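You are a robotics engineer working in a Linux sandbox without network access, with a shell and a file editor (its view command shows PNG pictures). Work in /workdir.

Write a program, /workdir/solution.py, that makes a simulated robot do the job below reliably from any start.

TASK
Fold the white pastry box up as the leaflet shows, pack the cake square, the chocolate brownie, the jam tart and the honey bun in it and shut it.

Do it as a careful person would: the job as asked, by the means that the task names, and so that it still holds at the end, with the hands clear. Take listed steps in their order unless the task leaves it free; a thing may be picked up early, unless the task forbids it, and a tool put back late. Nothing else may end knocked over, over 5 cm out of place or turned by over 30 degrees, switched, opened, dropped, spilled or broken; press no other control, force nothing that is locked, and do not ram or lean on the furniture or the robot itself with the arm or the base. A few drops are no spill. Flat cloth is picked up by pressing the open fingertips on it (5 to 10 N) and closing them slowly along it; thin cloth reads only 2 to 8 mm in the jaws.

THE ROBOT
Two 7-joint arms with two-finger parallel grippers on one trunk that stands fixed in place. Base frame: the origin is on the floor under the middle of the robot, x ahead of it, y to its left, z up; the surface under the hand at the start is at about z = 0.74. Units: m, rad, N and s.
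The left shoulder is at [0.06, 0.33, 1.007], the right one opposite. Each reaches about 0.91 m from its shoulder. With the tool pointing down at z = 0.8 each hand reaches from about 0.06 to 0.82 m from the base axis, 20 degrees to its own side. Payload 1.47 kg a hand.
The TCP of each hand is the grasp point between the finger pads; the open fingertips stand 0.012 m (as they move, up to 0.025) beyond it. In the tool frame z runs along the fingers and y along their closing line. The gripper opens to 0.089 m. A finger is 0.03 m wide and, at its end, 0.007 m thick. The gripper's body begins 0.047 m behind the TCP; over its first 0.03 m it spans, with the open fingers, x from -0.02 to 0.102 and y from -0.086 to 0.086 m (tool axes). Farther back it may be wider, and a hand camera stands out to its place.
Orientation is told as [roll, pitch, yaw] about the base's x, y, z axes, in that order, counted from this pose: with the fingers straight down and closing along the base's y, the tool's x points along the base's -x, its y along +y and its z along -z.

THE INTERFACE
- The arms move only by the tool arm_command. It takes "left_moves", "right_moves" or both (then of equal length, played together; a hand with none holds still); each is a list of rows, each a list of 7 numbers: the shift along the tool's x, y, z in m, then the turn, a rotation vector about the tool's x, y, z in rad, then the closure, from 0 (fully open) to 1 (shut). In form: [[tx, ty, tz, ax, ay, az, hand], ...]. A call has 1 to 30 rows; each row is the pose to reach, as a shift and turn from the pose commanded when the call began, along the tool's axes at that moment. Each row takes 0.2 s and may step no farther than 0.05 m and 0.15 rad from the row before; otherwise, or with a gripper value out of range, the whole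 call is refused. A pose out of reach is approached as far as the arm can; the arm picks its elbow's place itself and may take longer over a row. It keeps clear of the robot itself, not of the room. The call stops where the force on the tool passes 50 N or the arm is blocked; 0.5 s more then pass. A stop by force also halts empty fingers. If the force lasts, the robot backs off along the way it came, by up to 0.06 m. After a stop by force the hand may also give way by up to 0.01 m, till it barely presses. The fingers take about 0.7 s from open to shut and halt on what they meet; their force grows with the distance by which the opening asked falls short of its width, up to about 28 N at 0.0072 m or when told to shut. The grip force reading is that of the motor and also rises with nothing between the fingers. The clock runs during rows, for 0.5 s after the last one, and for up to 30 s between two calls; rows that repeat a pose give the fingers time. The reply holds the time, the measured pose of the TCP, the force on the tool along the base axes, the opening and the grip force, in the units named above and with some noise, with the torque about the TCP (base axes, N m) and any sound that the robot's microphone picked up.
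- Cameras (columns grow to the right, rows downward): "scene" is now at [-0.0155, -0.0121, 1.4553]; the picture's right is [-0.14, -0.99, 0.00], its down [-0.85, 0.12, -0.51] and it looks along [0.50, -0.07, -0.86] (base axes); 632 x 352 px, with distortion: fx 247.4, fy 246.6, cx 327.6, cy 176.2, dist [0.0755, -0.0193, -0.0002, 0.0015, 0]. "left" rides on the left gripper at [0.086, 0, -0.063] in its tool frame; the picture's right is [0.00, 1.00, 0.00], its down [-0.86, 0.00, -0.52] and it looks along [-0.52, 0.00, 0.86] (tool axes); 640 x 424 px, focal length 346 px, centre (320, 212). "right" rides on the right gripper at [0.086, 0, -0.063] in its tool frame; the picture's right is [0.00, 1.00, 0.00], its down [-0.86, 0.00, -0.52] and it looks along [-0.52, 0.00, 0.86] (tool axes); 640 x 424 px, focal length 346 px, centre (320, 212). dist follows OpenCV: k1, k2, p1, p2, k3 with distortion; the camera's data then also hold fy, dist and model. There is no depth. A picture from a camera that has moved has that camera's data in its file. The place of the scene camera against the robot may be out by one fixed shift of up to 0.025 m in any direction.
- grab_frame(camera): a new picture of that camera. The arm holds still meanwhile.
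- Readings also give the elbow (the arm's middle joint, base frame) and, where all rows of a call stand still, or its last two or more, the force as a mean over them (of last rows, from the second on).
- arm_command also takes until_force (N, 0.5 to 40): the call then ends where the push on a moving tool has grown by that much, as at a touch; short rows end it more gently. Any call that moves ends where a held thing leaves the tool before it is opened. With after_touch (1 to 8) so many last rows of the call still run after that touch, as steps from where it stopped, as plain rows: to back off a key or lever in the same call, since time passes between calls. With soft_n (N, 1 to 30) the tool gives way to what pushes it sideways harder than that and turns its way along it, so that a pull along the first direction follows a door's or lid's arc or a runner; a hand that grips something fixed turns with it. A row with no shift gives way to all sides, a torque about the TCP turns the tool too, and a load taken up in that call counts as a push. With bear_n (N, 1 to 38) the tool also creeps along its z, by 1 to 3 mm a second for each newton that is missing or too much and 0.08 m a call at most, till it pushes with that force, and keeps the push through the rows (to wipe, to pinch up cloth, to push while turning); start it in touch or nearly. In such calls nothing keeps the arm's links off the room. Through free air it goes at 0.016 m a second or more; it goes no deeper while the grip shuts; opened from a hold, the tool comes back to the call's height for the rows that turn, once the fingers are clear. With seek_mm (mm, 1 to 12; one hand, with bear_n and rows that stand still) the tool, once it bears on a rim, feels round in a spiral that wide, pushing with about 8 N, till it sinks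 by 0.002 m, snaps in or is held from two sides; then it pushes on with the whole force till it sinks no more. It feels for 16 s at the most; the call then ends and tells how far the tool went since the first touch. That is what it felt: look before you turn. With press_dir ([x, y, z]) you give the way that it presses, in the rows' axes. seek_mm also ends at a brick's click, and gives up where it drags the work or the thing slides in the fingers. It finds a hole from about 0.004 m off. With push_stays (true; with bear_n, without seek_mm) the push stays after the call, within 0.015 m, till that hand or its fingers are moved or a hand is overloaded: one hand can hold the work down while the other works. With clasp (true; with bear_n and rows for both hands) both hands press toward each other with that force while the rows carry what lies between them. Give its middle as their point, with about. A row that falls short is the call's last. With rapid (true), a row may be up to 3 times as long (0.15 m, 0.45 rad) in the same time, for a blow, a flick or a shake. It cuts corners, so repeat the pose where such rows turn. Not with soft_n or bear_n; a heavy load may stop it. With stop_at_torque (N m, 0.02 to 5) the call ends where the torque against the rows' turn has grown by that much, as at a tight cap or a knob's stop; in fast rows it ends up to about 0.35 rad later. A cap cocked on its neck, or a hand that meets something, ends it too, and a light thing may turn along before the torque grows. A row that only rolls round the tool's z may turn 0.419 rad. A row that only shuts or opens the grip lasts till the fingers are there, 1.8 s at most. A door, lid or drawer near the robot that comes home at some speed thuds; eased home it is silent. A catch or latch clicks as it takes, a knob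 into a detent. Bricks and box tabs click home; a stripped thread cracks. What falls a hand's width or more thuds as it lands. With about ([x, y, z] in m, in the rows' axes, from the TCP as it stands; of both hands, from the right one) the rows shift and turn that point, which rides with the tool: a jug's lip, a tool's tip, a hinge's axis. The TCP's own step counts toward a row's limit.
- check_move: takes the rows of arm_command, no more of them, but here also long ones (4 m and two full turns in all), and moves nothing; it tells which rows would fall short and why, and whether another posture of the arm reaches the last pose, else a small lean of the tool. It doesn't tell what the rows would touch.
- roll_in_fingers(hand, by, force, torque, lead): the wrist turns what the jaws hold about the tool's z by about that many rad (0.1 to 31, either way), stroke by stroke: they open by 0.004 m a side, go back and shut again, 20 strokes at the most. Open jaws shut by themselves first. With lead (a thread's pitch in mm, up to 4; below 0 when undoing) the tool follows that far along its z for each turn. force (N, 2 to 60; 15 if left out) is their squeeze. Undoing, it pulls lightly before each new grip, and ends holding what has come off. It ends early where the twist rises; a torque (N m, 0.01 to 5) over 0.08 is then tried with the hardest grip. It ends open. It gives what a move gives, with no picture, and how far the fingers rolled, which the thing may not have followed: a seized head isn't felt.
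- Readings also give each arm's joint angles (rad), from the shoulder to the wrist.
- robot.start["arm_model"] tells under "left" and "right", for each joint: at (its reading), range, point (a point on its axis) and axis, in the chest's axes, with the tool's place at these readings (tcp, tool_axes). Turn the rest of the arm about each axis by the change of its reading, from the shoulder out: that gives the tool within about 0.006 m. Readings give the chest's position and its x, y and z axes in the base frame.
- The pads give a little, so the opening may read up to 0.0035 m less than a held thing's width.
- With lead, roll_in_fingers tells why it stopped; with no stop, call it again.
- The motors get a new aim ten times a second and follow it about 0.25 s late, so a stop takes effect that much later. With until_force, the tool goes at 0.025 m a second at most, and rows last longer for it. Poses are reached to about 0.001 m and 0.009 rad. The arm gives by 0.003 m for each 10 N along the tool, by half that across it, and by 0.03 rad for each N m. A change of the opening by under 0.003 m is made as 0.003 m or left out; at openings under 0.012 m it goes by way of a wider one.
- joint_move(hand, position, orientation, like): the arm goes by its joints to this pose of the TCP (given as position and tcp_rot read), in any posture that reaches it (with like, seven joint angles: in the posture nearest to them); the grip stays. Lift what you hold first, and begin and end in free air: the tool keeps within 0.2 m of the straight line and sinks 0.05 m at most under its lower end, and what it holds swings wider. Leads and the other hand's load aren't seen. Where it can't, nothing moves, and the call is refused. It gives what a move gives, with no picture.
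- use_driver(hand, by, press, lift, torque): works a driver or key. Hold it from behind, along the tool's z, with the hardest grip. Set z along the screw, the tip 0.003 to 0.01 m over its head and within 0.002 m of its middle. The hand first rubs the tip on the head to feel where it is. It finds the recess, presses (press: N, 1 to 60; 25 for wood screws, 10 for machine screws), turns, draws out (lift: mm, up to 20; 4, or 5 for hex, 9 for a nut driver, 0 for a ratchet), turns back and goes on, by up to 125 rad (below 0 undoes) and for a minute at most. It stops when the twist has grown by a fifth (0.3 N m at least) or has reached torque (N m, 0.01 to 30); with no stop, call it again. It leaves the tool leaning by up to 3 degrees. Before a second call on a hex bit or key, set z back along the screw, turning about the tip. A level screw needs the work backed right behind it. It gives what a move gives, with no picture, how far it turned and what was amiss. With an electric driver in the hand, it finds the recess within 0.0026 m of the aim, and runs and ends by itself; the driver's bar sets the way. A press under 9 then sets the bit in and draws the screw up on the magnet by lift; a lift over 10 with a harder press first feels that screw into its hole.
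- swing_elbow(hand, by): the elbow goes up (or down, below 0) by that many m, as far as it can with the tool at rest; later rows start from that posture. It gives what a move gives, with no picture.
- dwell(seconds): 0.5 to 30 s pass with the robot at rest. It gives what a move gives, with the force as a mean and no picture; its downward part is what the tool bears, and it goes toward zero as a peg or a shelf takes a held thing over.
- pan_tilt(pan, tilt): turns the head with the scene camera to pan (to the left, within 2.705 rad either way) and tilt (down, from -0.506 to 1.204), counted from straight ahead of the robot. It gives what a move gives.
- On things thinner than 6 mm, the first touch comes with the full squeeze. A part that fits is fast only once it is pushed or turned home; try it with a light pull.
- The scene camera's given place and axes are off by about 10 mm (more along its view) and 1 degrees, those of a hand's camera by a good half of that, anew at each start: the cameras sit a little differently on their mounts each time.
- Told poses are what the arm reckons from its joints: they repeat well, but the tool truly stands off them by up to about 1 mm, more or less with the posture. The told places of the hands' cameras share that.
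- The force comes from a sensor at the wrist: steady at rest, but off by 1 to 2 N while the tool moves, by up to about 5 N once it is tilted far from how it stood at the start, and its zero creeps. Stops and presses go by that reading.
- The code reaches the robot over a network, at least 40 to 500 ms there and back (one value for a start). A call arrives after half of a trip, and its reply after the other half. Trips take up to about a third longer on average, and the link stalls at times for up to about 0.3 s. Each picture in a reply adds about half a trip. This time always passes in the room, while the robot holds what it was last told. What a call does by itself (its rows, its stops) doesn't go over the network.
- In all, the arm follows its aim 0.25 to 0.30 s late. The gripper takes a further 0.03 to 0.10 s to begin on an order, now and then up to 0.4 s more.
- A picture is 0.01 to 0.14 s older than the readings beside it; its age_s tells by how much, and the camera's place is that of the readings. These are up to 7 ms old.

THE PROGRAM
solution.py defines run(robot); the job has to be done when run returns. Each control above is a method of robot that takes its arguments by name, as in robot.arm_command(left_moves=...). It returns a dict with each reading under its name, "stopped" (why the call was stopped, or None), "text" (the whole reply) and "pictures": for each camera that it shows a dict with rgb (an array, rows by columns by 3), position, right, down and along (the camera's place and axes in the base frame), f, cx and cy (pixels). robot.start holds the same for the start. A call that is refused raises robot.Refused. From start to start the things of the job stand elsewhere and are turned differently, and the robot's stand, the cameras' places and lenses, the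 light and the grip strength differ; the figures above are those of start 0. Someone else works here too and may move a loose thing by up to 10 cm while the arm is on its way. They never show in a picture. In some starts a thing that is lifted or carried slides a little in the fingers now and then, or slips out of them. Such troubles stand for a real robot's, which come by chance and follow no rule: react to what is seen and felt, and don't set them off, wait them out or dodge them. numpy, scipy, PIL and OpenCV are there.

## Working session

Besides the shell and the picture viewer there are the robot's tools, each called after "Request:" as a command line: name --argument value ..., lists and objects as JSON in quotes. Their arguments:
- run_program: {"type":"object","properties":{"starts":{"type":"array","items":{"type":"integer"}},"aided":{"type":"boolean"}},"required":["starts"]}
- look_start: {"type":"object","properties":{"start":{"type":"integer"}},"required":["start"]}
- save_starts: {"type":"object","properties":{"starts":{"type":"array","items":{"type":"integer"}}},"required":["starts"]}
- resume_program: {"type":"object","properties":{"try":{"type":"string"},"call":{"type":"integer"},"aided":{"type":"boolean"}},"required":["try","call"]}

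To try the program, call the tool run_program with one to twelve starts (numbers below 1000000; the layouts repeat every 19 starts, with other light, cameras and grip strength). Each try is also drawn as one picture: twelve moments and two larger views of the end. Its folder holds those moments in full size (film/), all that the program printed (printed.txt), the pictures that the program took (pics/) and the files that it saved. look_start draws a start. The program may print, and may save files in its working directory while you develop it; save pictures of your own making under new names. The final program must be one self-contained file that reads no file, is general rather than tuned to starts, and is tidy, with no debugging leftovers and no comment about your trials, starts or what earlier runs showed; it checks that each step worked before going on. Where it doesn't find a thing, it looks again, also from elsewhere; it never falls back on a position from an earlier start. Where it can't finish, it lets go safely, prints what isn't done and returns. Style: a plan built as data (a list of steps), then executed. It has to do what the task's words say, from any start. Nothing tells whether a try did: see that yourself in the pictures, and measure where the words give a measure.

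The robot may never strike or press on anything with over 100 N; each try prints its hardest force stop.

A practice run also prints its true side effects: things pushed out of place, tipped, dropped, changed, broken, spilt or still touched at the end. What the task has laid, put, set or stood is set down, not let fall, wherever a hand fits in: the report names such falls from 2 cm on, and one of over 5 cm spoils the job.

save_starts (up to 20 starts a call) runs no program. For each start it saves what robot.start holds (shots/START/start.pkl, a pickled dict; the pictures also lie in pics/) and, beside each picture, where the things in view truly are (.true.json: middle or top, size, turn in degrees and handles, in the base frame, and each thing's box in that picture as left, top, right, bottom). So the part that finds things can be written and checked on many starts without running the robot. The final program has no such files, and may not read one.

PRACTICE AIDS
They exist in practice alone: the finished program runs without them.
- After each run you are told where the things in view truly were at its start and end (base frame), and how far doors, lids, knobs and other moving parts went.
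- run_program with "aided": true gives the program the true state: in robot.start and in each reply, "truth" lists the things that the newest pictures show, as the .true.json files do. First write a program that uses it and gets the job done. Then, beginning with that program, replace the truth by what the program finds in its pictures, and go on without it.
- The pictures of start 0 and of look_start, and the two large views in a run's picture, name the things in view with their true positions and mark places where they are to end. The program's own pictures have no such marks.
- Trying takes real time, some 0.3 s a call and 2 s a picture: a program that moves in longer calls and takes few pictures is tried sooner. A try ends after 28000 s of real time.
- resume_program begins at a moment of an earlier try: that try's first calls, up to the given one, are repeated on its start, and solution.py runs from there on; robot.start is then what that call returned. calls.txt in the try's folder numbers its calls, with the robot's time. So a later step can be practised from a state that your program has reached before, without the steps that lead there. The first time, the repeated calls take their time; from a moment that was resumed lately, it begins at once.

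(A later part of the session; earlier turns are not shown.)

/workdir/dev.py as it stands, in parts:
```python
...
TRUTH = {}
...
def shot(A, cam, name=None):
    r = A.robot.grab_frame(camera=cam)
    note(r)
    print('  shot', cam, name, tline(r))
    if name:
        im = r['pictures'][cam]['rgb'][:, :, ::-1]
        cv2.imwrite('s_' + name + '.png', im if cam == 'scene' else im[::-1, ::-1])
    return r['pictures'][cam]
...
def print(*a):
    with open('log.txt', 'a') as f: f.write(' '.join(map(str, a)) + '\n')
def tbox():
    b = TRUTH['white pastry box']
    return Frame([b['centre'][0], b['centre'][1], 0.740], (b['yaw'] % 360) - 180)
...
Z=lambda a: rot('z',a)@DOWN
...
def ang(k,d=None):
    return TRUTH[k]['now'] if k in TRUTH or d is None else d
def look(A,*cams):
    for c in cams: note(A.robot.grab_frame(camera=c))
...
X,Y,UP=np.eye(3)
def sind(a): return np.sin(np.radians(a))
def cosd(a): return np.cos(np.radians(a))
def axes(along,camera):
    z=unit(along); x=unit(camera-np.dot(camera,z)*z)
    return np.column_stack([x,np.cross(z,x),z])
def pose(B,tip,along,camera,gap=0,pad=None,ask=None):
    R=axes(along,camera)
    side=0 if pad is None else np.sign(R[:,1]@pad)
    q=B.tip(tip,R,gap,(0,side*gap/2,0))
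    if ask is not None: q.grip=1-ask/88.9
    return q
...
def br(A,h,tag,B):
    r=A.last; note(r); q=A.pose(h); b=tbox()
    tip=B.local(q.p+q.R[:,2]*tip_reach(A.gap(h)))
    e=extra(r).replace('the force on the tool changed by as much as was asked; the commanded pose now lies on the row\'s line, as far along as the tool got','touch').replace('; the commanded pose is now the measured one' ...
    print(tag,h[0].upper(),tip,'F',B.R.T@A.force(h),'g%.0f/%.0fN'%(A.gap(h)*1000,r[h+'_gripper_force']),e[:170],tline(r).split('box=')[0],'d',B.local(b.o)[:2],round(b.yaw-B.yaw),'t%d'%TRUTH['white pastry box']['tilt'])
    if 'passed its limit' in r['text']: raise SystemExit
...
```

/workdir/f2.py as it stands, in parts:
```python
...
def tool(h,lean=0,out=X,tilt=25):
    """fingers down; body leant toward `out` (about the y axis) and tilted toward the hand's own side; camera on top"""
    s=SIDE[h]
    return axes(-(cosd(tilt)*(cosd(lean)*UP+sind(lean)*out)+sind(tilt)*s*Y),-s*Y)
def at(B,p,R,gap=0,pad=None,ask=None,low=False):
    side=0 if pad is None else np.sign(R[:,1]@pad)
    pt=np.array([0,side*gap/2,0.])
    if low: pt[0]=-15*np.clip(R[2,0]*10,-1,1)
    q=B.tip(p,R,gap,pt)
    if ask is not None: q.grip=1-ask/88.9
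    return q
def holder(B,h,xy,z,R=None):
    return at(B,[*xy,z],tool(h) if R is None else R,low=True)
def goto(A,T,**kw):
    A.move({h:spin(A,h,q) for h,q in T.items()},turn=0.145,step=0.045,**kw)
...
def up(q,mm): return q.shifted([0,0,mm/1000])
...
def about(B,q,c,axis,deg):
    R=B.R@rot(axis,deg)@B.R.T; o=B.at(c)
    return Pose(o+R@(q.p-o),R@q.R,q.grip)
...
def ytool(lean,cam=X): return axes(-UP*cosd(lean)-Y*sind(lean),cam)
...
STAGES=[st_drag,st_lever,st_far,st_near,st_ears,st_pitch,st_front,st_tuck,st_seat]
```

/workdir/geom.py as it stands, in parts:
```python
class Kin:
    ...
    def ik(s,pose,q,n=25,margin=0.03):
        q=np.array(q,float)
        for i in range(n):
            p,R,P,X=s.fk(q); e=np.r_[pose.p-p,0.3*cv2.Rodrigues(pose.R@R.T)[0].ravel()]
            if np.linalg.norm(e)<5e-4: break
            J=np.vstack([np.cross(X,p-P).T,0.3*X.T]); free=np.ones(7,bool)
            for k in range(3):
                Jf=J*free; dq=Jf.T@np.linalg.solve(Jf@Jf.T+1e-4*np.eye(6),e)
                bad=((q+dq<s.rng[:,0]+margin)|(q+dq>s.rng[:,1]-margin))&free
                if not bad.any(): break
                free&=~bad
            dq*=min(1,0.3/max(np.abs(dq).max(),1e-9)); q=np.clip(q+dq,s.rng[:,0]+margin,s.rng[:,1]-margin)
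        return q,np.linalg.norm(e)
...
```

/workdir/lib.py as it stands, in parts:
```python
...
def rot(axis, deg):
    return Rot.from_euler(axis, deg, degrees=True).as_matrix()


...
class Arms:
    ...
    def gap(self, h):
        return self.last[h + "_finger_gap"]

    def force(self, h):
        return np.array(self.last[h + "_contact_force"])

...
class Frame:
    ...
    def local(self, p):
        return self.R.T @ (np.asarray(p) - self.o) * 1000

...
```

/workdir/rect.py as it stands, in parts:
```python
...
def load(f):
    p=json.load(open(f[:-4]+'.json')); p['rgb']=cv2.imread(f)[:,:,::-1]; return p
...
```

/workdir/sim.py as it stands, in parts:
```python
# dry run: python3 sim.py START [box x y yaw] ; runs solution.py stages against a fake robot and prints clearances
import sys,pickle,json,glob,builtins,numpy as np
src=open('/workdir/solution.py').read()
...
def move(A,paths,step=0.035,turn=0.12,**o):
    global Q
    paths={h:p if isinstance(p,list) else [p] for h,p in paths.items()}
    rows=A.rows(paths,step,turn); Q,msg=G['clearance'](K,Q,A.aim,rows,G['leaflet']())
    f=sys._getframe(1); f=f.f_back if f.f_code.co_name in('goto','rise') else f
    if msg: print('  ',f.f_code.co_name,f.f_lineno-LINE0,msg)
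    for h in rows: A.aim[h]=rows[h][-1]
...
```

View /workdir/runs/044_start17/film.png

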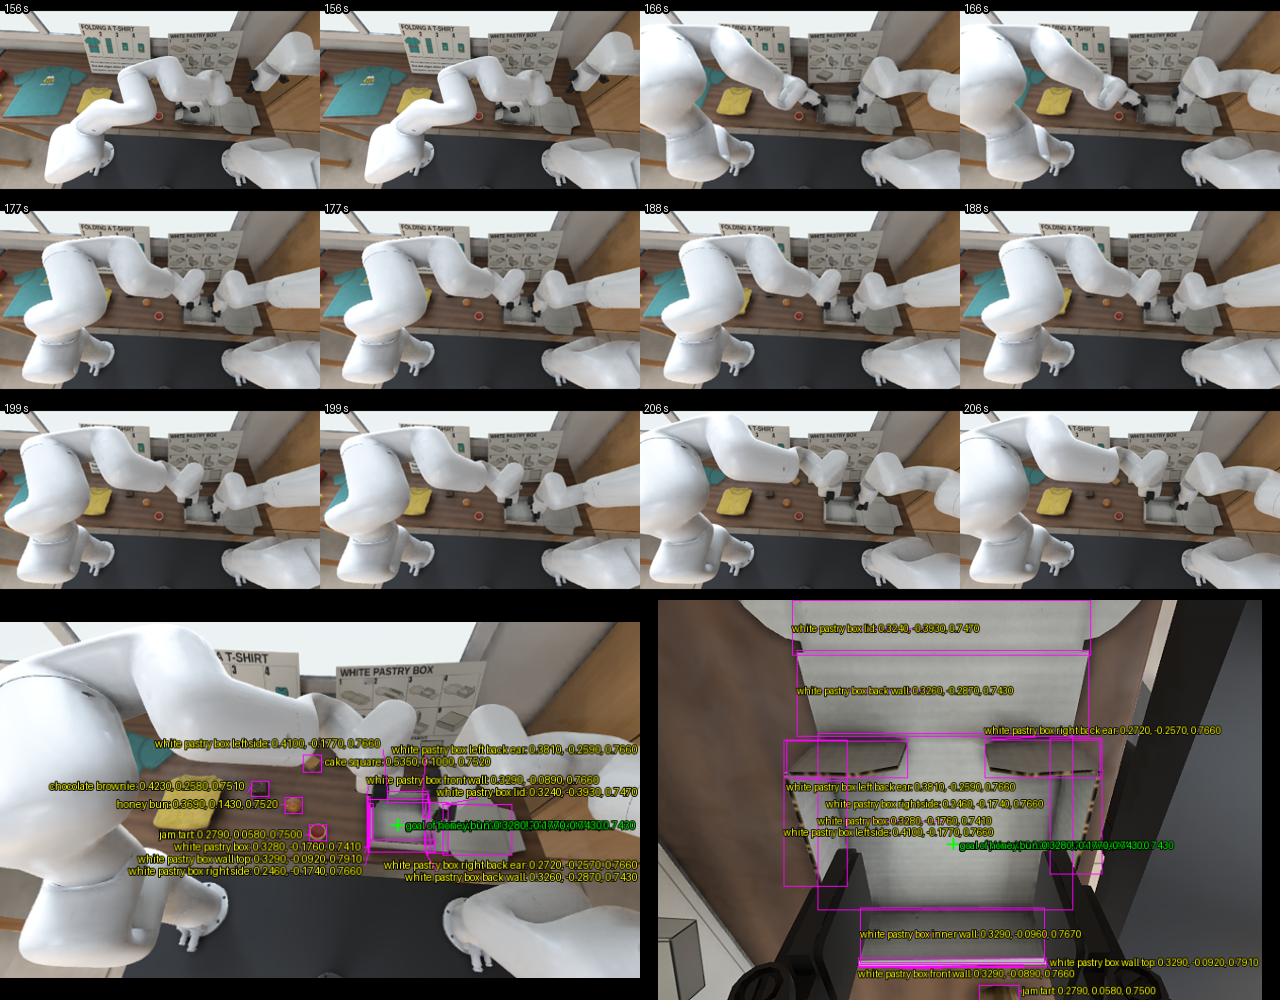

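```bash
cd /workdir && cat runs/044_start17/log.txt | cut -c1-260; tail -5 runs/044_start17/calls.txt; ls start0 start0/pics v
```

```text
== st_seat after call 83
shut L [-0.1 83.2 11.2] F [-0.6  1.2  0.2] g9/24N  Ls=92 Rs=92 Lfe=90 Rfe=90 Rbe=93 fw=90 wt=70 iw=110 bw=3  d [-0.  1.] 0 t0
-8 L [ 1.3 80.2 15.4] F [0.2 2.6 5.9] g12/23N  Ls=92 Rs=92 Lfe=90 Rfe=90 Rbe=98 fw=90 wt=77 iw=104 bw=3  d [ 1.1 -3. ] 0 t2
-8 L [ 1.2 81.1 15.4] F [-0.8  4.5  6.5] g12/24N heard: click, click Ls=92 Rs=92 Lfe=90 Rfe=90 Rbe=96 fw=90 wt=80 iw=101 bw=3  d [ 2. -2.] 0 t2
over L [-0.2 81.6 60.6] F [0.3 0.  0.1] g0/20N  Ls=92 Rs=92 Lfe=90 Rfe=90 Rbe=96 fw=90 wt=80 iw=99 bw=3  d [ 2. -2.] 0 t1
press L [-0.1 80.9 51.8] F [-6.8  9.5 24.3] g0/18N  Ls=92 Rs=92 Lfe=91 Rfe=91 Rbe=96 fw=91 wt=88 iw=91 bw=3  d [ 2. -2.] 0 t0
  shot left t1 Ls=92 Rs=92 Lfe=91 Rfe=91 Rbe=96 fw=91 wt=88 iw=91 bw=3 box=[0.327, -0.175, 0.741] 179.0 tilt 0
free L [ -0.3  81.8 119.7] F [-0.3 -0.   0. ] g0/20N  Ls=89 Rs=89 Lfe=90 Rfe=90 Rbe=93 fw=89 wt=88 iw=91 bw=3  d [ 3.1 -2.9] 0 t0
  shot left t2 Ls=89 Rs=89 Lfe=90 Rfe=90 Lbe=91 Rbe=93 fw=89 wt=88 iw=91 bw=3 box=[0.328, -0.176, 0.741] 179.0 tilt 0
  shot right t3 Ls=89 Rs=89 Lfe=90 Rfe=90 Lbe=91 Rbe=93 fw=89 wt=88 iw=91 bw=3 box=[0.328, -0.176, 0.741] 179.0 tilt 0
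== end 94
90 202.2 s grab_frame
91 203.7 s arm_command
92 205.7 s arm_command
93 205.9 s grab_frame
94 206.2 s grab_frame
start0:
pics

start0/pics:
000_left.json
000_left.png
000_right.json
000_right.png
000_scene.json
000_scene.png

v:
a.png
all0.png
all18.png
all9.png
```

```bash
cd /workdir
cat > f3.py <<'E'
BH=np.array([0,-86.5,1.5])
def st_back(A):
    look(A,'left'); B=tbox(); h='right'; t0=45
    R=axes(-UP*cosd(t0)-Y*sind(t0),-Y)
    G=lambda r=0,gap=3,ask=0: at(B,np.array([81.5,5,24])-R[:,2]*r,R,gap,None,ask)
    A.move({'left':at(B,[-40,330,200],tool('left'))})
    goto(A,{h:up(G(gap=40,ask=40),60)})
    A.move({h:[G(gap=40,ask=40),G(gap=15,ask=15),G(),G(),G()]}); br(A,h,'pinch',B)
    P=lambda a: up(about(B,G(),BH,'x',a),1)
    A.move({h:[P(a) for a in (15,30,45,45)]}); br(A,h,'45',B)
    A.move({h:[P(a) for a in (60,75,90,96,96,96)]}); br(A,h,'96',B); shot(A,'scene','b1')
    A.move({h:[P(a) for a in (75,60,45,30,15,0)]+[G(gap=30,ask=30),G(gap=40,ask=40),G(gap=40,ask=40),up(G(gap=40,ask=40),70)]}); br(A,h,'free',B); shot(A,'scene','b2')
TAU=35
FE=np.array([0,88,0.])
def wallgrip(B,gap=9,ask=0,z=17): return at(B,[0,83.3,z],ytool(0),gap,None,ask)
def st_tilt(A):
    look(A,'scene'); B=tbox(); h='left'
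    goto(A,{'right':at(B,[60,-200,330],axes(-UP,-Y))})
    goto(A,{h:wallgrip(B,40,40,90)})
    A.move({h:[wallgrip(B,40,40),wallgrip(B,20,20),wallgrip(B),wallgrip(B),wallgrip(B)]}); br(A,h,'pinch',B)
    T=Frame([0.40,B.o[1]+0.03,0.74],0)
    A.move({h:[up(about(T,wallgrip(T),FE,'x',-a),1) for a in (0,12,24,TAU,TAU)]}); br(A,h,'tilt',T)
    q=A.aim[h]; A.move({h:[q]*6},bear_n=12,push_stays=True,press_dir=list(map(float,q.R.T@-UP))); br(A,h,'bear',T); shot(A,'scene','t1')
def held_frame(A):
    """box frame before the tilt, from the left hand's pose"""
    q=A.pose('left'); x=q.R[:,0]; B=Frame([0,0,0.74],np.degrees(np.arctan2(x[1],x[0])))
    d=q.p-about(B,wallgrip(B),FE,'x',-TAU).p
    return Frame([d[0],d[1],0.74],B.yaw)
def lidframe(tau,bw):
    o=FE+rot('x',-tau)@(BH-FE); e=tau+bw
    L=-Y*cosd(e)+UP*sind(e); N=Y*sind(e)+UP*cosd(e)
    return o+L*49.2,L,N
def wing(A,B,sx,bw):
    h='right'; o,L,N=lidframe(TAU,bw); O=X*sx
    def P(phi,r,l,n,lam,gap,ask=None):
        W=O*cosd(phi)+N*sind(phi); M=N*cosd(phi)-O*sind(phi)
        return at(B,o+O*76.7+W*r+L*l+M*n,axes(-L*cosd(lam)-W*sind(lam),W),gap,None,ask)
    goto(A,{h:P(0,40,225,0,20,60)})
    A.move({h:[P(0,27,122,0,20,60),P(0,27,122,0,20,20)]+[P(0,27,122,0,20,3,0)]*3}); br(A,h,'pinch',B)
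    A.move({h:[P(a,27,122,0,20,3,0) for a in (15,30,45,60,75,90,105,115,115,115)]}); br(A,h,'fold',B); shot(A,'scene',f'w{sx}a')
    A.move({h:[P(a,27,122,0,20,3,0) for a in (95,75,62)]+[P(62,27,122,0,20,30)]*3+[P(62,45,180,0,20,30),P(30,55,185,8,25,40),P(0,60,180,20,30,50),P(0,55,120,20,30,50)]}); br(A,h,'around',B)
    S=lambda r,gap,ask=None: P(0,r,120,gap/2+4,30,gap,ask)
    A.move({h:[S(40,38),S(10,36),S(-10,30),S(-22,24),S(-25,22),S(-25,22)]},step=0.02); br(A,h,'slid',B)
    A.move({h:[S(-25,14),S(-25,8,0),S(-25,8,0),S(-25,8,0)]},step=0.02); br(A,h,'squeeze',B); shot(A,'scene',f'w{sx}b')
    A.move({h:[S(-22,24),S(-10,34),S(10,44),S(45,50),P(0,60,225,20,30,50)]},step=0.02); br(A,h,'rest',B); br(A,'left','',B)
def st_wings(A):
    look(A,'scene'); B=held_frame(A); bw=ang('back wall')
    for sx in (1,-1): wing(A,B,sx,bw)
STAGES+=[st_back,st_tilt,st_wings]
E
AT=94 ./mk back wings f2.py f3.py && python3 sim.py 17 box=0.328,-0.176,-1 bw=48
```

```text
== st_back after call 94
== st_tilt after call 94
== st_wings after call 94
   wing 241 ikr=-152@12/12
   wing 234 ikr=-21@1/24
== end 94
```

```bash
cd /workdir && sed -i 's/P(0,60,225,20,30,50)/P(0,50,190,20,20,50),P(0,35,228,20,5,50)/; s/goto(A,{h:P(0,40,225,0,20,60)})/goto(A,{h:P(0,35,228,0,5,60)})/; s/A.move({h:\[P(0,27,122,0,20,60),/A.move({h:[P(0,40,180,0,20,60),P(0,27,122,0,20,60),/' f3.py && AT=94 ./mk back wings f2.py f3.py && python3 sim.py 17 box=0.328,-0.176,-1 bw=48
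```

```text
== st_back after call 94
== st_tilt after call 94
== st_wings after call 94
   wing 234 ikr=-323@24/24
   wing 235 ikr=-415@5/9
   wing 237 ikr=-341@25/25
   wing 239 ikr=-336@2/8
   wing 240 ikr=-361@2/4
   wing 241 ikr=-333@1/13
== end 94
```

```bash
cd /workdir && python3 - <<'E'
import pickle,numpy as np
G={}
exec(open('lib.py').read()+open('dev.py').read()+open('geom.py').read(),G)
import builtins; G['print']=builtins.print
st=pickle.load(open('shots/17/start.pkl','rb'))
K=G['Kin']('right',st); np.set_printoptions(precision=2,suppress=True)
print(K.rng.T); print(K.pt, K.ax, K.q0)
Pose,axes,X,Y,UP=[G[k] for k in('Pose','axes','X','Y','UP')]
rng=np.random.default_rng(0)
for x in (0.22,0.29,0.35):
  for z in (1.0,1.06,1.12):
    for lam in (0,15,30):
        R=axes(-UP*np.cos(np.radians(lam))+X*np.sin(np.radians(lam)),-X)
        q,e=K.ik(Pose([x,-0.2,z],R,0),st['right_joint angles'],100)
        print(x,z,lam,q,'%.0f'%(e*1000))
E
```

```text
[[-3.05 -2.02 -3.05 -0.05 -3.05 -1.66 -3.05]
 [ 3.05  2.06  3.05  3.16  3.05  3.11  3.05]]
[[ 0.06 -0.33  1.01]
 [ 0.06 -0.33  1.01]
 [ 0.08 -0.53  1.22]
 [ 0.12 -0.51  1.24]
 [ 0.39 -0.28  1.27]
 [ 0.39 -0.28  1.27]
 [ 0.44 -0.22  1.18]] [[ 0.    0.    1.  ]
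 [-1.   -0.09  0.  ]
 [ 0.06 -0.69  0.72]
 [-0.57  0.57  0.59]
 [ 0.66  0.74 -0.07]
 [-0.75  0.67 -0.  ]
 [ 0.   -0.   -1.  ]] [ 1.66 -0.77 -1.02  2.12 -0.64  1.5  -2.3 ]
0.22 1.0 0 [ 1.4  -1.15 -0.45  2.66 -0.4   1.59 -1.94] 0
0.22 1.0 15 [ 1.37 -1.27 -0.25  2.79 -0.49  1.54 -1.86] 0
0.22 1.0 30 [ 1.45 -1.39 -0.1   2.9  -0.61  1.55 -1.72] 0
0.22 1.06 0 [ 1.42 -1.08 -0.38  2.48 -0.34  1.71 -1.95] 0
0.22 1.06 15 [ 1.39 -1.19 -0.21  2.59 -0.44  1.65 -1.89] 0
0.22 1.06 30 [ 1.36 -1.3  -0.03  2.72 -0.54  1.59 -1.84] 0
0.22 1.12 0 [ 1.44 -1.   -0.34  2.27 -0.3   1.83 -1.97] 0
0.22 1.12 15 [ 1.4  -1.09 -0.17  2.39 -0.42  1.75 -1.92] 0
0.22 1.12 30 [ 1.36 -1.2  -0.01  2.52 -0.53  1.68 -1.88] 0
0.29 1.0 0 [ 1.45 -1.01 -0.64  2.54 -0.53  1.52 -2.04] 0
0.29 1.0 15 [ 1.36 -1.13 -0.47  2.7  -0.67  1.43 -1.96] 0
0.29 1.0 30 [ 1.3  -1.26 -0.32  2.86 -0.8   1.36 -1.86] 0
0.29 1.06 0 [ 1.47 -0.97 -0.57  2.37 -0.46  1.65 -2.06] 0
0.29 1.06 15 [ 1.39 -1.08 -0.4   2.52 -0.59  1.55 -1.99] 0
0.29 1.06 30 [ 1.33 -1.2  -0.25  2.68 -0.73  1.47 -1.91] 0
0.29 1.12 0 [ 1.5  -0.9  -0.52  2.17 -0.41  1.78 -2.08] 0
0.29 1.12 15 [ 1.42 -1.01 -0.36  2.33 -0.55  1.67 -2.02] 0
0.29 1.12 30 [ 1.36 -1.12 -0.21  2.49 -0.69  1.57 -1.96] 0
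0.35 1.0 0 [ 1.52 -0.89 -0.81  2.4  -0.6   1.46 -2.13] 0
0.35 1.0 15 [ 1.4  -1.   -0.65  2.59 -0.77  1.34 -2.03] 0
0.35 1.0 30 [ 1.29 -1.1  -0.52  2.77 -0.96  1.22 -1.91] 0
0.35 1.06 0 [ 1.54 -0.85 -0.73  2.24 -0.53  1.6  -2.15] 0
0.35 1.06 15 [ 1.43 -0.97 -0.57  2.43 -0.69  1.48 -2.06] 0
0.35 1.06 30 [ 1.33 -1.08 -0.43  2.61 -0.86  1.35 -1.97] 0
0.35 1.12 0 [ 1.57 -0.8  -0.68  2.05 -0.47  1.74 -2.18] 0
0.35 1.12 15 [ 1.46 -0.92 -0.51  2.24 -0.63  1.6  -2.1 ] 0
0.35 1.12 30 [ 1.37 -1.03 -0.38  2.43 -0.8   1.47 -2.02] 0
```

```bash
cd /workdir && sed -i "s/    if msg: print('  ',f.f_code.co_name,f.f_lineno-LINE0,msg)/    if msg or os.environ.get('V'): print('  ',f.f_code.co_name,f.f_lineno-LINE0,msg,*[h[0]+str(np.round(Q[h],2).tolist()) for h in rows if os.environ.get('V')])/; s/^import sys,/import os,sys,/" sim.py && V=1 python3 sim.py 17 box=0.328,-0.176,-1 bw=48
```

```text
== st_back after call 94
   st_back 202  l[0.41, -0.82, -0.08, 2.79, 0.41, 1.05, -1.42]
   st_back 203  r[1.14, 0.37, -0.4, 2.07, -0.42, 1.32, 2.54]
   st_back 204  r[1.12, 0.51, -0.38, 2.08, -0.4, 1.19, 2.58]
   st_back 206  r[0.89, -0.17, -0.58, 2.58, -0.14, 0.71, 2.01]
   st_back 207  r[1.34, -0.44, -1.74, 2.51, 0.49, 0.95, 0.87]
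   st_back 208  r[1.02, 0.34, -0.27, 2.06, -0.46, 1.36, 2.57]
== st_tilt after call 94
   st_tilt 214  r[0.79, -0.68, -0.63, 2.13, -0.38, 1.59, 1.85]
   st_tilt 215  l[0.2, 0.36, 0.85, 2.07, -0.36, 0.86, 1.24]
   st_tilt 216  l[0.29, 0.52, 0.73, 2.09, -0.53, 0.72, 1.35]
   st_tilt 218  l[-0.39, 0.71, 0.97, 2.43, -0.44, 0.01, 0.81]
   st_tilt 219  l[-0.39, 0.71, 0.97, 2.43, -0.44, 0.01, 0.81]
== st_wings after call 94
   wing 234  r[1.97, -0.22, -1.66, 1.5, -0.07, 1.67, 0.3]
   wing 235  r[2.34, -0.5, -1.9, 1.53, -0.21, 1.72, 0.43]
   wing 236  r[1.93, -0.73, -1.09, 2.04, -0.86, 1.6, -0.98]
   wing 237  r[2.74, -0.76, -2.11, 1.08, -0.28, 2.01, 0.5]
   wing 239  r[2.38, -0.47, -1.95, 1.56, -0.1, 1.83, 0.45]
   wing 240  r[2.36, -0.46, -1.94, 1.57, -0.1, 1.83, 0.43]
   wing 241  r[2.13, -0.17, -1.83, 1.47, -0.02, 1.67, 0.3]
   wing 234 ikr=-323@24/24 r[2.99, 0.86, -2.87, 2.21, 0.29, 1.69, -2.96]
   wing 235 ikr=-415@5/9 r[2.99, 1.25, -2.69, 2.68, 0.46, 1.32, -2.96]
   wing 236  r[2.12, 1.08, -2.18, 2.13, 0.59, 1.84, -1.43]
   wing 237 ikr=-341@25/25 r[2.98, 1.66, -2.59, 2.8, 0.63, 1.43, -2.97]
   wing 239 ikr=-336@2/8 r[2.98, 1.2, -2.58, 2.73, 0.53, 1.04, -2.97]
   wing 240 ikr=-361@2/4 r[2.98, 1.2, -2.59, 2.74, 0.51, 1.04, -2.97]
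   wing 241 ikr=-333@1/13 r[2.98, 0.86, -2.84, 2.19, 0.32, 1.69, -2.97]
== end 94
```

```bash
cd /workdir && python3 - <<'E'
s=open('geom.py').read()
s=s.replace("            if np.linalg.norm(e)<5e-4: break\n","            if np.linalg.norm(e)<5e-4 and i>3: break\n")
s=s.replace("            dq*=min(1,0.3","            if i<3:\n                g=-0.15*np.array([.3,0,1,0,.3,0,0])*q; g-=J.T@np.linalg.solve(J@J.T+1e-5*np.eye(6),J@g); dq=dq+g*free\n            dq*=min(1,0.3")
open('geom.py','w').write(s)
E
AT=94 ./mk back wings f2.py f3.py && python3 sim.py 17 box=0.328,-0.176,-1 bw=48
```

```text
== st_back after call 94
== st_tilt after call 94
== st_wings after call 94
== end 94
```

Request:
resume_program --try "044_start17" --call 94 --aided true

```text
start 17: the program ran to its end; ended at 299 s after 35 calls; force stops 0; side effects: bake box front is still touched; bake box inner is still touched; picture: runs/045_start17/film.png
truly, at the start (base frame, m): white pastry box middle [0.383, -0.165, 0.741], turned -176.0 degrees; cake square middle [0.535, 0.1, 0.752], turned 143.0 degrees; white pastry box inside top [0.383, -0.167, 0.743], turned -176.0 degrees; chocolate brownie middle [0.423, 0.258, 0.751], turned 101.0 degrees; jam tart middle [0.279, 0.058, 0.75], turned 169.0 degrees; honey bun middle [0.369, 0.143, 0.752], turned 29.0 degrees; box leaflet middle [0.647, -0.187, 0.873], turned -85.0 degrees; white pastry box back wall middle [0.39, -0.276, 0.741], turned to -0.0 degrees (shut 90.0, open 0.0); white pastry box left back ear middle [0.496, -0.269, 0.741], turned to 0.0 degrees (shut 90.0, open 0.0); white pastry box left side middle [0.489, -0.158, 0.741], turned to 0.0 degrees (shut 90.0, open 0.0); white pastry box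 right back ear middle [0.285, -0.282, 0.741], turned to 0.0 degrees (shut 90.0, open 0.0); white pastry box lid middle [0.397, -0.382, 0.741], turned to 0.0 degrees (shut 90.0, open 0.0); white pastry box left lid wing middle [0.493, -0.379, 0.741], turned to 0.0 degrees (shut 90.0, open 0.0); white pastry box right side middle [0.277, -0.172, 0.741], turned to 0.0 degrees (shut 90.0, open 0.0); white pastry box front wall middle [0.376, -0.054, 0.741], turned to -0.0 degrees (shut 90.0, open 0.0); white pastry box left front ear middle [0.482, -0.046, 0.741], turned to -0.0 degrees (shut 90.0, open 0.0)
truly, at the end (base frame, m): white pastry box middle [0.414, -0.129, 0.792], turned -173.0 degrees; cake square middle [0.535, 0.1, 0.752], turned 143.0 degrees; white pastry box inside top [0.414, -0.13, 0.794], turned -173.0 degrees; chocolate brownie middle [0.423, 0.258, 0.751], turned 101.0 degrees; jam tart middle [0.279, 0.058, 0.75], turned 169.0 degrees; honey bun middle [0.369, 0.143, 0.752], turned 29.0 degrees; white pastry box wall top middle [0.402, -0.033, 0.783], turned to 88.3 degrees (shut 90.0, open 0.0); white pastry box inner wall middle [0.404, -0.05, 0.765], turned to 92.3 degrees (shut 90.0, open 0.0); white pastry box front wall middle [0.404, -0.045, 0.761], turned to 89.5 degrees (shut 90.0, open 0.0); white pastry box left front ear middle [0.456, -0.042, 0.763], turned to 89.6 degrees (shut 90.0, open 0.0); white pastry box left side middle [0.493, -0.105, 0.812], turned to 89.9 degrees (shut 90.0, open 0.0); white pastry box right side middle [0.331, -0.125, 0.812], turned to 89.1 degrees (shut 90.0, open 0.0); white pastry box lid flap middle [0.433, -0.293, 1.055], turned to 0.5 degrees (shut 90.0, open 0.0); white pastry box right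 lid wing middle [0.341, -0.249, 0.972], turned to 59.6 degrees (shut 90.0, open 0.0); white pastry box right back ear middle [0.366, -0.187, 0.861], turned to 91.3 degrees (shut 90.0, open 0.0); white pastry box left back ear middle [0.474, -0.175, 0.861], turned to 89.9 degrees (shut 90.0, open 0.0)
truly, parts that move: white pastry box back wall turns from 90 (shut) to 0 (open) degrees: -0 at the start, -0 to 90.6 on the way, 30.6 at the end; white pastry box left back ear turns from 90 (shut) to 0 (open) degrees: 0 at the start, 0 to 95.7 on the way, 89.9 at the end; white pastry box left side turns from 90 (shut) to 0 (open) degrees: 0 at the start, 0 to 91.8 on the way, 89.9 at the end; white pastry box right back ear turns from 90 (shut) to 0 (open) degrees: 0 at the start, 0 to 98 on the way, 91.3 at the end; white pastry box lid turns from 90 (shut) to 0 (open) degrees: 0 at the start, -3.7 to 5.4 on the way, 3.4 at the end; white pastry box left lid wing turns from 90 (shut) to 0 (open) degrees: 0 at the start, -0.1 to 115.3 on the way, 36.4 at the end; white pastry box right side turns from 90 (shut) to 0 (open) degrees: 0 at the start, 0 to 91.8 on the way, 89.1 at the end; white pastry box front wall turns from 90 (shut) to 0 (open) degrees: -0 at the start, -0 to 90.7 on the way, 89.5 at the end
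```

```bash
cd /workdir && W=250 ./lg
```

```text
/workdir/runs/045_start17
== st_back after call 94
pinch R [81.6  4.5 24.7] F [-0.2  0.9  0.8] g3/22N  Ls=90 Rs=89 Lfe=90 Lbe=91 Rbe=93 fw=89 wt=88 iw=91 bw=3  d [-0.  1.] 0 t0
45 R [ 82.1 -38.2  84.7] F [1.  0.2 2.4] g3/21N  Ls=90 Rs=89 Lfe=90 Lbe=90 Rbe=92 fw=89 wt=88 iw=91 bw=41 lid=4  d [  0.4 -24. ] 0 t44
96 R [  81.9 -118.8   93.9] F [-0.8  0.2  5.5] g3/21N  Ls=90 Rs=89 Lfe=90 Lbe=92 Rbe=92 fw=89 wt=88 iw=91 bw=91 lid=5  d [  0.7 -95. ] 0 t96
free R [82.1  5.3 94.5] F [-0.   0.9  0.2] g40/0N  Ls=90 Rs=89 Lfe=90 Lbe=90 Rbe=91 fw=89 wt=88 iw=91 bw=30  d [0. 0.] 0 t0
== st_tilt after call 103
pinch L [ 0.3 82.9 16.7] F [ 0.2  0.  -0.4] g10/24N  Ls=90 Rs=89 Lfe=90 Lbe=90 Rbe=91 fw=90 wt=88 iw=92 bw=30  d [0. 0.] 0 t0
tilt L [-0.4 93.4 17. ] F [0.4 0.1 0.2] g10/24N  Ls=90 Rs=89 Lfe=90 Lbe=90 Rbe=91 fw=90 wt=88 iw=92  d [ 0. 16.] 0 t34
bear L [ 0.3 92.8 15.4] F [-3.4  2.1 11.2] g10/24N  Ls=90 Rs=89 Lfe=90 Lbe=90 Rbe=91 fw=90 wt=88 iw=92  d [ 0. 16.] 0 t36
== st_wings after call 110
pinch R [ 103.1 -123.2  258.7] F [ 0.6 -0.1  0.1] g3/21N  Ls=90 Rs=89 Lfe=90 Lbe=90 Rbe=91 fw=90 wt=88 iw=92  d [ 1.1 16.8] 0 t36
fold R [  65.6 -100.9  269.5] F [ 2.1 -1.1  1.9] g3/21N  Ls=90 Rs=89 Lfe=90 Rbe=91 fw=90 wt=88 iw=92 Lw=115  d [ 0.1 14.8] -1 t35
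around R [ 130.9 -104.3  265.4] F [ 0.9 -0.5  0. ] g50/0N  Ls=90 Rs=89 Lfe=90 Lbe=90 Rbe=91 fw=90 wt=88 iw=92 Lw=60  d [ 1.1 15.8] -1 t36
slid R [  54.2 -111.   265.5] F [ 7.9 -2.8  4.4] g25/9N  Ls=90 Rs=89 Lfe=90 Lbe=90 Rbe=91 fw=90 wt=88 iw=92 Lw=56  d [-17.9  12.7] -10 t35
squeeze R [  54.3 -117.8  262.7] F [ 7.9 -4.4  4.5] g6/11N  Ls=90 Rs=89 Lfe=90 Lbe=90 Rbe=91 fw=90 wt=88 iw=92 lid=-4 Lw=15  d [-20.9  14.7] -12 t35
rest R [ 110.7 -146.2  363.2] F [ 0.5 -0.4 -0.1] g50/0N  Ls=90 Rs=89 Lfe=90 Lbe=90 Rbe=91 fw=90 wt=88 iw=92 bw=37 Lw=36  d [-0.9 15.8] -2 t36
 L [ 1.7 91.2 14.1] F [-1.4  0.4 12.3] g10/24N  Ls=90 Rs=89 Lfe=90 Lbe=90 Rbe=91 fw=90 wt=88 iw=92 bw=37 Lw=36  d [-0.9 15.8] -2 t36
pinch R [-103.9 -123.2  257.7] F [ 1.  -0.9  0.6] g3/20N  Ls=90 Rs=89 Lfe=90 Lbe=90 Rbe=91 fw=90 wt=88 iw=92  d [-0.9 15.8] -2 t36
fold R [ -66.2 -101.1  268.9] F [-3.  -1.1  3. ] g3/21N  Ls=90 Rs=89 Lfe=90 Rbe=91 fw=90 wt=88 iw=92 Lw=36 Rw=114  d [ 2.1 13.8] -1 t35
around R [-132.9 -103.6  263.8] F [ 0.  -1.  -0.4] g50/0N  Ls=90 Rs=89 Lfe=90 Lbe=90 Rbe=91 fw=90 wt=88 iw=92 Rw=60  d [ 1.1 15.8] -2 t36
slid R [ -52.8 -109.7  264.9] F [-6.9 -2.6  4.2] g25/10N  Ls=90 Rs=89 Lfe=90 Lbe=90 Rbe=91 fw=90 wt=88 iw=92 Rw=71  d [19.1 16.9] 7 t35
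squeeze R [ -53.  -116.7  261.4] F [-6.5 -3.5  4.2] g11/22N  Ls=90 Rs=89 Lfe=90 Lbe=90 Rbe=91 fw=90 wt=88 iw=92 lid=3 Rw=46  d [25.1 19. ] 12 t34
rest R [-111.9 -147.8  362.7] F [ 0.6 -0.6 -0.3] g50/0N  Ls=90 Rs=89 Lfe=90 Lbe=90 Rbe=91 fw=90 wt=88 iw=92 bw=31 Rw=60  d [14.1 17.9] 7 t36
 L [ 3.6 91.6 12.7] F [ 2.6 -1.9 12. ] g12/24N  Ls=90 Rs=89 Lfe=90 Lbe=90 Rbe=91 fw=90 wt=88 iw=92 bw=31 Rw=60  d [14.1 17.9] 7 t36
== end 129
```

```bash
cd /workdir && python3 - <<'E'
s=open('f3.py').read()
s=s[:s.index('def wing(')]
s+='''def wing(A,B,sx,bw):
    h='right'; o,L,N=lidframe(TAU,bw); O=X*sx
    def P(phi,r,l,lam,gap,ask=None):
        W=O*cosd(phi)+N*sind(phi)
        return at(B,o+O*76.7+W*r+L*l,axes(-L*cosd(lam)-W*sind(lam),W),gap,None,ask)
    goto(A,{h:P(0,35,228,5,80)})
    A.move({h:[P(0,40,180,20,80),P(0,27,122,20,80),P(0,27,122,20,50),P(0,27,122,20,20)]+[P(0,27,122,20,3,0)]*3}); br(A,h,'pinch',B)
    A.move({h:[P(a,27,122,20,3,0) for a in (15,30,45,60,75,90,105,122,122,122)]}); br(A,h,'fold',B)
    A.move({h:[P(a,27,122,20,3,0) for a in (95,75,64)]+[P(64,27,122,20,30)]*3+[P(64,45,180,20,30),P(64,45,228,10,30)]}); br(A,h,'free',B)
def st_wings(A):
    look(A,'scene'); B=held_frame(A)
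    for sx in (1,-1): wing(A,B,sx,38)
def st_flap(A):
    look(A,'scene'); B=held_frame(A); h='right'
    def P(tau,bw,phi,r=14,gap=3,ask=0):
        o,L,N=lidframe(tau,bw); W=L*cosd(phi)+N*sind(phi)
        return at(B,o+L*162.8+W*r,axes(-W,-X),gap,None,ask)
    goto(A,{h:P(TAU,38,0,65,88,88)})
    A.move({h:[P(TAU,38,0,14,88,88),P(TAU,38,0,14,50,50),P(TAU,38,0,14,20,20)]+[P(TAU,38,0)]*3}); br(A,h,'pinch',B)
    ts=np.linspace(0,1,7)[1:]
    A.move({h:[P(TAU*(1-t),38-23*t,70*t) for t in ts],'left':[up(about(B,wallgrip(B),FE,'x',-TAU*(1-t)),0.5) for t in ts]}); br(A,h,'down',B); br(A,'left','down',B)
    A.move({h:[P(0,15,a) for a in (90,110,125,125,125)]}); br(A,h,'fold',B)
    A.move({h:[P(0,20,95),P(0,27,70),P(0,27,66,14,30,30),P(0,27,66,14,40,40),P(0,27,66,14,40,40),P(0,27,66,90,40,40)]}); br(A,h,'free',B)
    A.move({'left':[wallgrip(B,30,30)]*3+[wallgrip(B,30,30,110)]}); br(A,'left','free',B); shot(A,'scene','f1')
def flatten(A,B,sx):
    h='right'; O=X*sx; R=tool(h,0,O)
    def F(phi,r=30,off=0,dz=0):
        return at(B,np.array([0,-255,1.5+dz])+O*(76.7+r*cosd(phi)+(1.5+6.5)*sind(phi)+off)+UP*(r*sind(phi)-1.5*cosd(phi)),R,low=True)
    goto(A,{h:up(F(60,off=28),70)})
    A.move({h:[F(60,off=28)]+[F(a) for a in (60,80,100,120,135,150,162,172)]+[F(172,dz=-4)]*4},step=0.02); br(A,h,'flat',B)
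    A.move({h:[F(a) for a in (160,140,120,100,85)]+[F(80,off=15),up(F(80,off=15),70)]},step=0.02); br(A,h,'rest',B)
def st_flatten(A):
    look(A,'scene'); B=tbox(); h='left'; R=ytool(25)
    H=lambda e,n: holder(B,h,(0,-86.5-72*cosd(e)+n*sind(e)),3+72*sind(e)+n*cosd(e),R)
    goto(A,{'right':at(B,[110,-280,170],tool('right')),h:up(H(35,10),60)})
    A.move({h:[H(35,10),H(30,0),H(20,0),H(10,0),H(2,0)]}); q=A.aim[h]
    A.move({h:[q]*5},bear_n=20,push_stays=True,press_dir=list(map(float,q.R.T@-UP))); br(A,h,'bear',B); shot(A,'scene','f2')
    for sx in (1,-1): flatten(A,B,sx)
    A.move({'right':at(B,[0,-280,220],tool('right'))})
    A.move({h:[H(2,0),H(10,0),H(20,0),H(30,0),H(35,10),up(H(35,10),60)]}); br(A,h,'free',B); shot(A,'scene','f3'); shot(A,'left','f4'); shot(A,'right','f5')
STAGES+=[st_back,st_tilt,st_wings,st_flap,st_flatten]
'''
open('f3.py','w').write(s)
E
AT=94 ./mk back flatten f2.py f3.py && python3 sim.py 17 box=0.328,-0.176,-1 bw=48;AT=94 ./mk flatten flatten f2.py f3.py && python3 sim.py 17 box=0.40,-0.146,-1 bw=48; sed -n 104,112p runs/045_start17/calls.txt
```

```text
== st_back after call 94
== st_tilt after call 94
== st_wings after call 94
== st_flap after call 94
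== st_flatten after call 94
== end 94
== st_flatten after call 94
== end 94
104 229.3 s grab_frame
105 231.8 s arm_command
106 235.0 s arm_command
107 237.6 s arm_command
108 240.4 s arm_command
109 242.4 s arm_command
110 242.7 s grab_frame
111 243.1 s grab_frame
112 246.3 s arm_command
```

```bash
cd /workdir && AT=110 ./mk wings flatten f2.py f3.py
```

```text
(no output)
```

Request:
resume_program --try "045_start17" --call 110 --aided true

```text
start 17: the program ran to its end; ended at 327 s after 33 calls; force stops 0; side effects: none; picture: runs/046_start17/film.png
truly, at the start (base frame, m): white pastry box middle [0.383, -0.165, 0.741], turned -176.0 degrees; cake square middle [0.535, 0.1, 0.752], turned 143.0 degrees; white pastry box inside top [0.383, -0.167, 0.743], turned -176.0 degrees; chocolate brownie middle [0.423, 0.258, 0.751], turned 101.0 degrees; jam tart middle [0.279, 0.058, 0.75], turned 169.0 degrees; honey bun middle [0.369, 0.143, 0.752], turned 29.0 degrees; box leaflet middle [0.647, -0.187, 0.873], turned -85.0 degrees; white pastry box back wall middle [0.39, -0.276, 0.741], turned to -0.0 degrees (shut 90.0, open 0.0); white pastry box left back ear middle [0.496, -0.269, 0.741], turned to 0.0 degrees (shut 90.0, open 0.0); white pastry box left side middle [0.489, -0.158, 0.741], turned to 0.0 degrees (shut 90.0, open 0.0); white pastry box right back ear middle [0.285, -0.282, 0.741], turned to 0.0 degrees (shut 90.0, open 0.0); white pastry box lid middle [0.397, -0.382, 0.741], turned to 0.0 degrees (shut 90.0, open 0.0); white pastry box left lid wing middle [0.493, -0.379, 0.741], turned to 0.0 degrees (shut 90.0, open 0.0); white pastry box right side middle [0.277, -0.172, 0.741], turned to 0.0 degrees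 (shut 90.0, open 0.0); white pastry box front wall middle [0.376, -0.054, 0.741], turned to -0.0 degrees (shut 90.0, open 0.0); white pastry box left front ear middle [0.482, -0.046, 0.741], turned to -0.0 degrees (shut 90.0, open 0.0)
truly, at the end (base frame, m): white pastry box middle [0.404, -0.15, 0.741], turned 179.0 degrees; white pastry box inside top [0.404, -0.151, 0.743], turned 179.0 degrees; jam tart middle [0.279, 0.058, 0.75], turned 169.0 degrees; honey bun middle [0.369, 0.143, 0.752], turned 29.0 degrees; white pastry box lid middle [0.402, -0.356, 0.794], turned to -0.3 degrees (shut 90.0, open 0.0); white pastry box back wall middle [0.402, -0.259, 0.751], turned to 23.8 degrees (shut 90.0, open 0.0); white pastry box right back ear middle [0.348, -0.232, 0.766], turned to 91.3 degrees (shut 90.0, open 0.0); white pastry box right lid wing middle [0.325, -0.35, 0.813], turned to 92.2 degrees (shut 90.0, open 0.0); white pastry box left back ear middle [0.457, -0.233, 0.766], turned to 89.9 degrees (shut 90.0, open 0.0); white pastry box left lid wing middle [0.478, -0.352, 0.813], turned to 92.1 degrees (shut 90.0, open 0.0); white pastry box lid flap middle [0.401, -0.431, 0.846], turned to 64.4 degrees (shut 90.0, open 0.0); white pastry box right side middle [0.322, -0.149, 0.766], turned to 89.1 degrees (shut 90.0, open 0.0); white pastry box left side middle [0.485, -0.15, 0.766], turned to 89.9 degrees (shut 90.0, open 0.0); white pastry box wall top middle [0.404, -0.066, 0.791], turned to 86.9 degrees (shut 90.0, open 0.0); white pastry box front wall middle [0.404, -0.063, 0.766], turned to 89.4 degrees (shut 90.0, open 0.0); box leaflet middle [0.647, -0.187, 0.873], turned -85.0 degrees
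truly, parts that move: white pastry box back wall turns from 90 (shut) to 0 (open) degrees: -0 at the start, -0 to 90.6 on the way, 23.8 at the end; white pastry box left back ear turns from 90 (shut) to 0 (open) degrees: 0 at the start, 0 to 92.3 on the way, 89.9 at the end; white pastry box left side turns from 90 (shut) to 0 (open) degrees: 0 at the start, 0 to 89.9 on the way, 89.9 at the end; white pastry box right back ear turns from 90 (shut) to 0 (open) degrees: 0 at the start, 0 to 92.8 on the way, 91.3 at the end; white pastry box lid turns from 90 (shut) to 0 (open) degrees: 0 at the start, -2.4 to 5.4 on the way, -0.3 at the end; white pastry box left lid wing turns from 90 (shut) to 0 (open) degrees: 0 at the start, -0.1 to 172 on the way, 92.1 at the end; white pastry box right side turns from 90 (shut) to 0 (open) degrees: 0 at the start, 0 to 89.1 on the way, 89.1 at the end; white pastry box front wall turns from 90 (shut) to 0 (open) degrees: -0 at the start, -0 to 90.3 on the way, 89.4 at the end
```

```bash
cd /workdir && W=250 ./lg | sed -E 's/Ls=(89|90) Rs=(89|90) //; s/[LR][fb]e=(89|9[0-3]) //g; s/fw=(89|90) wt=88 iw=9[12]//'
```

```text
/workdir/runs/046_start17
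== st_wings after call 110
pinch R [ 104.1 -104.   265.1] F [ 1.2 -0.7  1.3] g3/21N    d [ 1.  16.7] 0 t35
fold R [ 63.1 -82.6 272.8] F [ 1.8 -1.1  1.8] g3/21N   Lw=122  d [ 0.  15.7] -1 t35
free R [ 96.7 -96.7 378.4] F [ 0.4 -0.3  0.1] g30/0N   bw=40 Lw=63  d [ 1.  15.7] -1 t36
pinch R [-103.6 -103.9  265.7] F [-0.8 -1.   0.9] g3/21N    d [ 1.  15.7] 0 t36
fold R [-62.1 -81.7 272.6] F [-0.2  0.3  0.3] g3/22N   Lw=63 Rw=121  d [ 1.  15.7] -1 t36
free R [-96.5 -96.3 378.3] F [ 0.5 -0.3 -0.2] g30/0N   bw=37 Rw=63  d [ 1.  15.7] 0 t36
== st_flap after call 119
pinch R [  -0.1 -120.3  318. ] F [ 1.1 -0.4  0.2] g3/21N   Lw=63 Rw=63  d [-0.3 17.3] 0 t36
down R [   0.6 -292.7   70.7] F [ 0.7 -2.1  1.4] g3/21N   Lw=63 Rw=62 flap=70  d [0.8 0.3] 0 t0
down L [ 0.8 82.7 16.5] F [-2.5  3.3 13.3] g10/24N   Lw=63 Rw=62 flap=70  d [0.8 0.3] 0 t0
fold R [  -0.5 -280.8   64.6] F [ 0.3 -1.9  1.6] g3/21N   bw=15 Lw=63 Rw=62 flap=125  d [0.8 0.3] -1 t0
free R [   0.  -270.   187.9] F [0.5 0.1 0. ] g40/0N   Lw=63 Rw=62 flap=65  d [0.8 0.3] 0 t0
free L [ -0.7  82.9 103.1] F [-0.1  0.1  0. ] g30/0N  fw=89 wt=87 iw=92 Lw=63 Rw=62 flap=65  d [0.8 0.3] 0 t0
== st_flatten after call 127
bear L [   1.6 -159.3    3.8] F [-5.3  9.  19.8] g0/20N  iw=92 bw=22 Lw=63 Rw=62 flap=64  d [ 1. -8.] 0 t22
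flat R [  49.1 -242.    12.9] F [ 2.8 -0.9  8.3] g0/18N  fw=89 wt=87 iw=92 bw=22 Lw=172 Rw=62 flap=64  d [ 2. -9.] -1 t22
rest R [ 104.6 -241.   106.9] F [ 0.5 -0.7 -0.5] g0/19N  fw=89 wt=87 iw=92 bw=22 Lw=92 Rw=62 flap=64  d [ 2. -9.] -1 t22
flat R [ -48.6 -241.6   12.8] F [-5.3  0.4 13. ] g0/18N  fw=89 wt=87 iw=92 bw=22 Lw=92 Rw=172 flap=64  d [  2. -10.] -1 t22
rest R [-105.5 -241.6  107.1] F [ 0.7 -0.7 -0.2] g0/19N  fw=89 wt=87 iw=92 bw=22 Lw=92 Rw=92 flap=64  d [  2. -10.] -1 t22
free L [  -1.5 -138.4   97.2] F [0.2 0.3 0.3] g0/20N  fw=89 wt=87 iw=92 bw=24 Lw=92 Rw=92 flap=64  d [ 2. -2.] -1 t0
== end 143
```

```bash
cd /workdir
cat > f4.py <<'E'
PACK=[('chocolate brownie',48,(-44,-24),0),('honey bun',51,(-20,42),90),('jam tart',50,(42,20),0),('cake square',45,(25,-44),90)]
def st_pack(A):
    h='left'; goto(A,{'right':Pose([0.40,-0.36,1.05],Z(-90))})
    W=Frame([0,0,0.74],0)
    for name,w,spot,yaw in PACK:
        t=TRUTH.get(name)
        if t is None: look(A,'scene'); t=TRUTH[name]
        c=W.local(t['centre'])
        y=0 if 'bun' in name or 'tart' in name else (t['yaw']+90+20)%(180 if 'brownie' in name else 90)-20
        P=lambda z,gap,ask=None: at(W,[c[0],c[1],z],Z(y),gap,None,ask)
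        goto(A,{h:P(110,w+24)}); shot(A,h,'p'+name[:3])
        A.move({h:[P(8,w+24),P(8,w+6),P(8,w+6)]}); br(A,h,name,W)
        A.move({h:[P(8,w,w-3)]*3}); br(A,h,'grip',W); print('   gap',A.gap(h),A.last['left_gripper_force'])
        A.move({h:[P(70,w,w-3)]*3},carrying=True); print('   gap',A.gap(h),A.last['left_gripper_force'],A.force(h)); shot(A,h,'q'+name[:3]); print(TRUTH[name]['centre'])
        look(A,'scene'); B=tbox()
        Q=lambda z,ask: at(B,[*spot,z],Z(yaw),w,None,ask)
        A.move({h:[Q(70,w-3),Q(12,w-3),Q(12,w-3)]},carrying=True); br(A,h,'down',B)
        A.move({h:[Q(12,w+6)]*3+[Q(100,w+6)]}); br(A,h,'free',B); shot(A,h,'r'+name[:3]); print(B.local(TRUTH[name]['centre']),TRUTH[name]['tilt'])
STAGES+=[st_pack]
E
AT=143 ./mk pack pack f2.py f3.py f4.py
```

```text
(no output)
```

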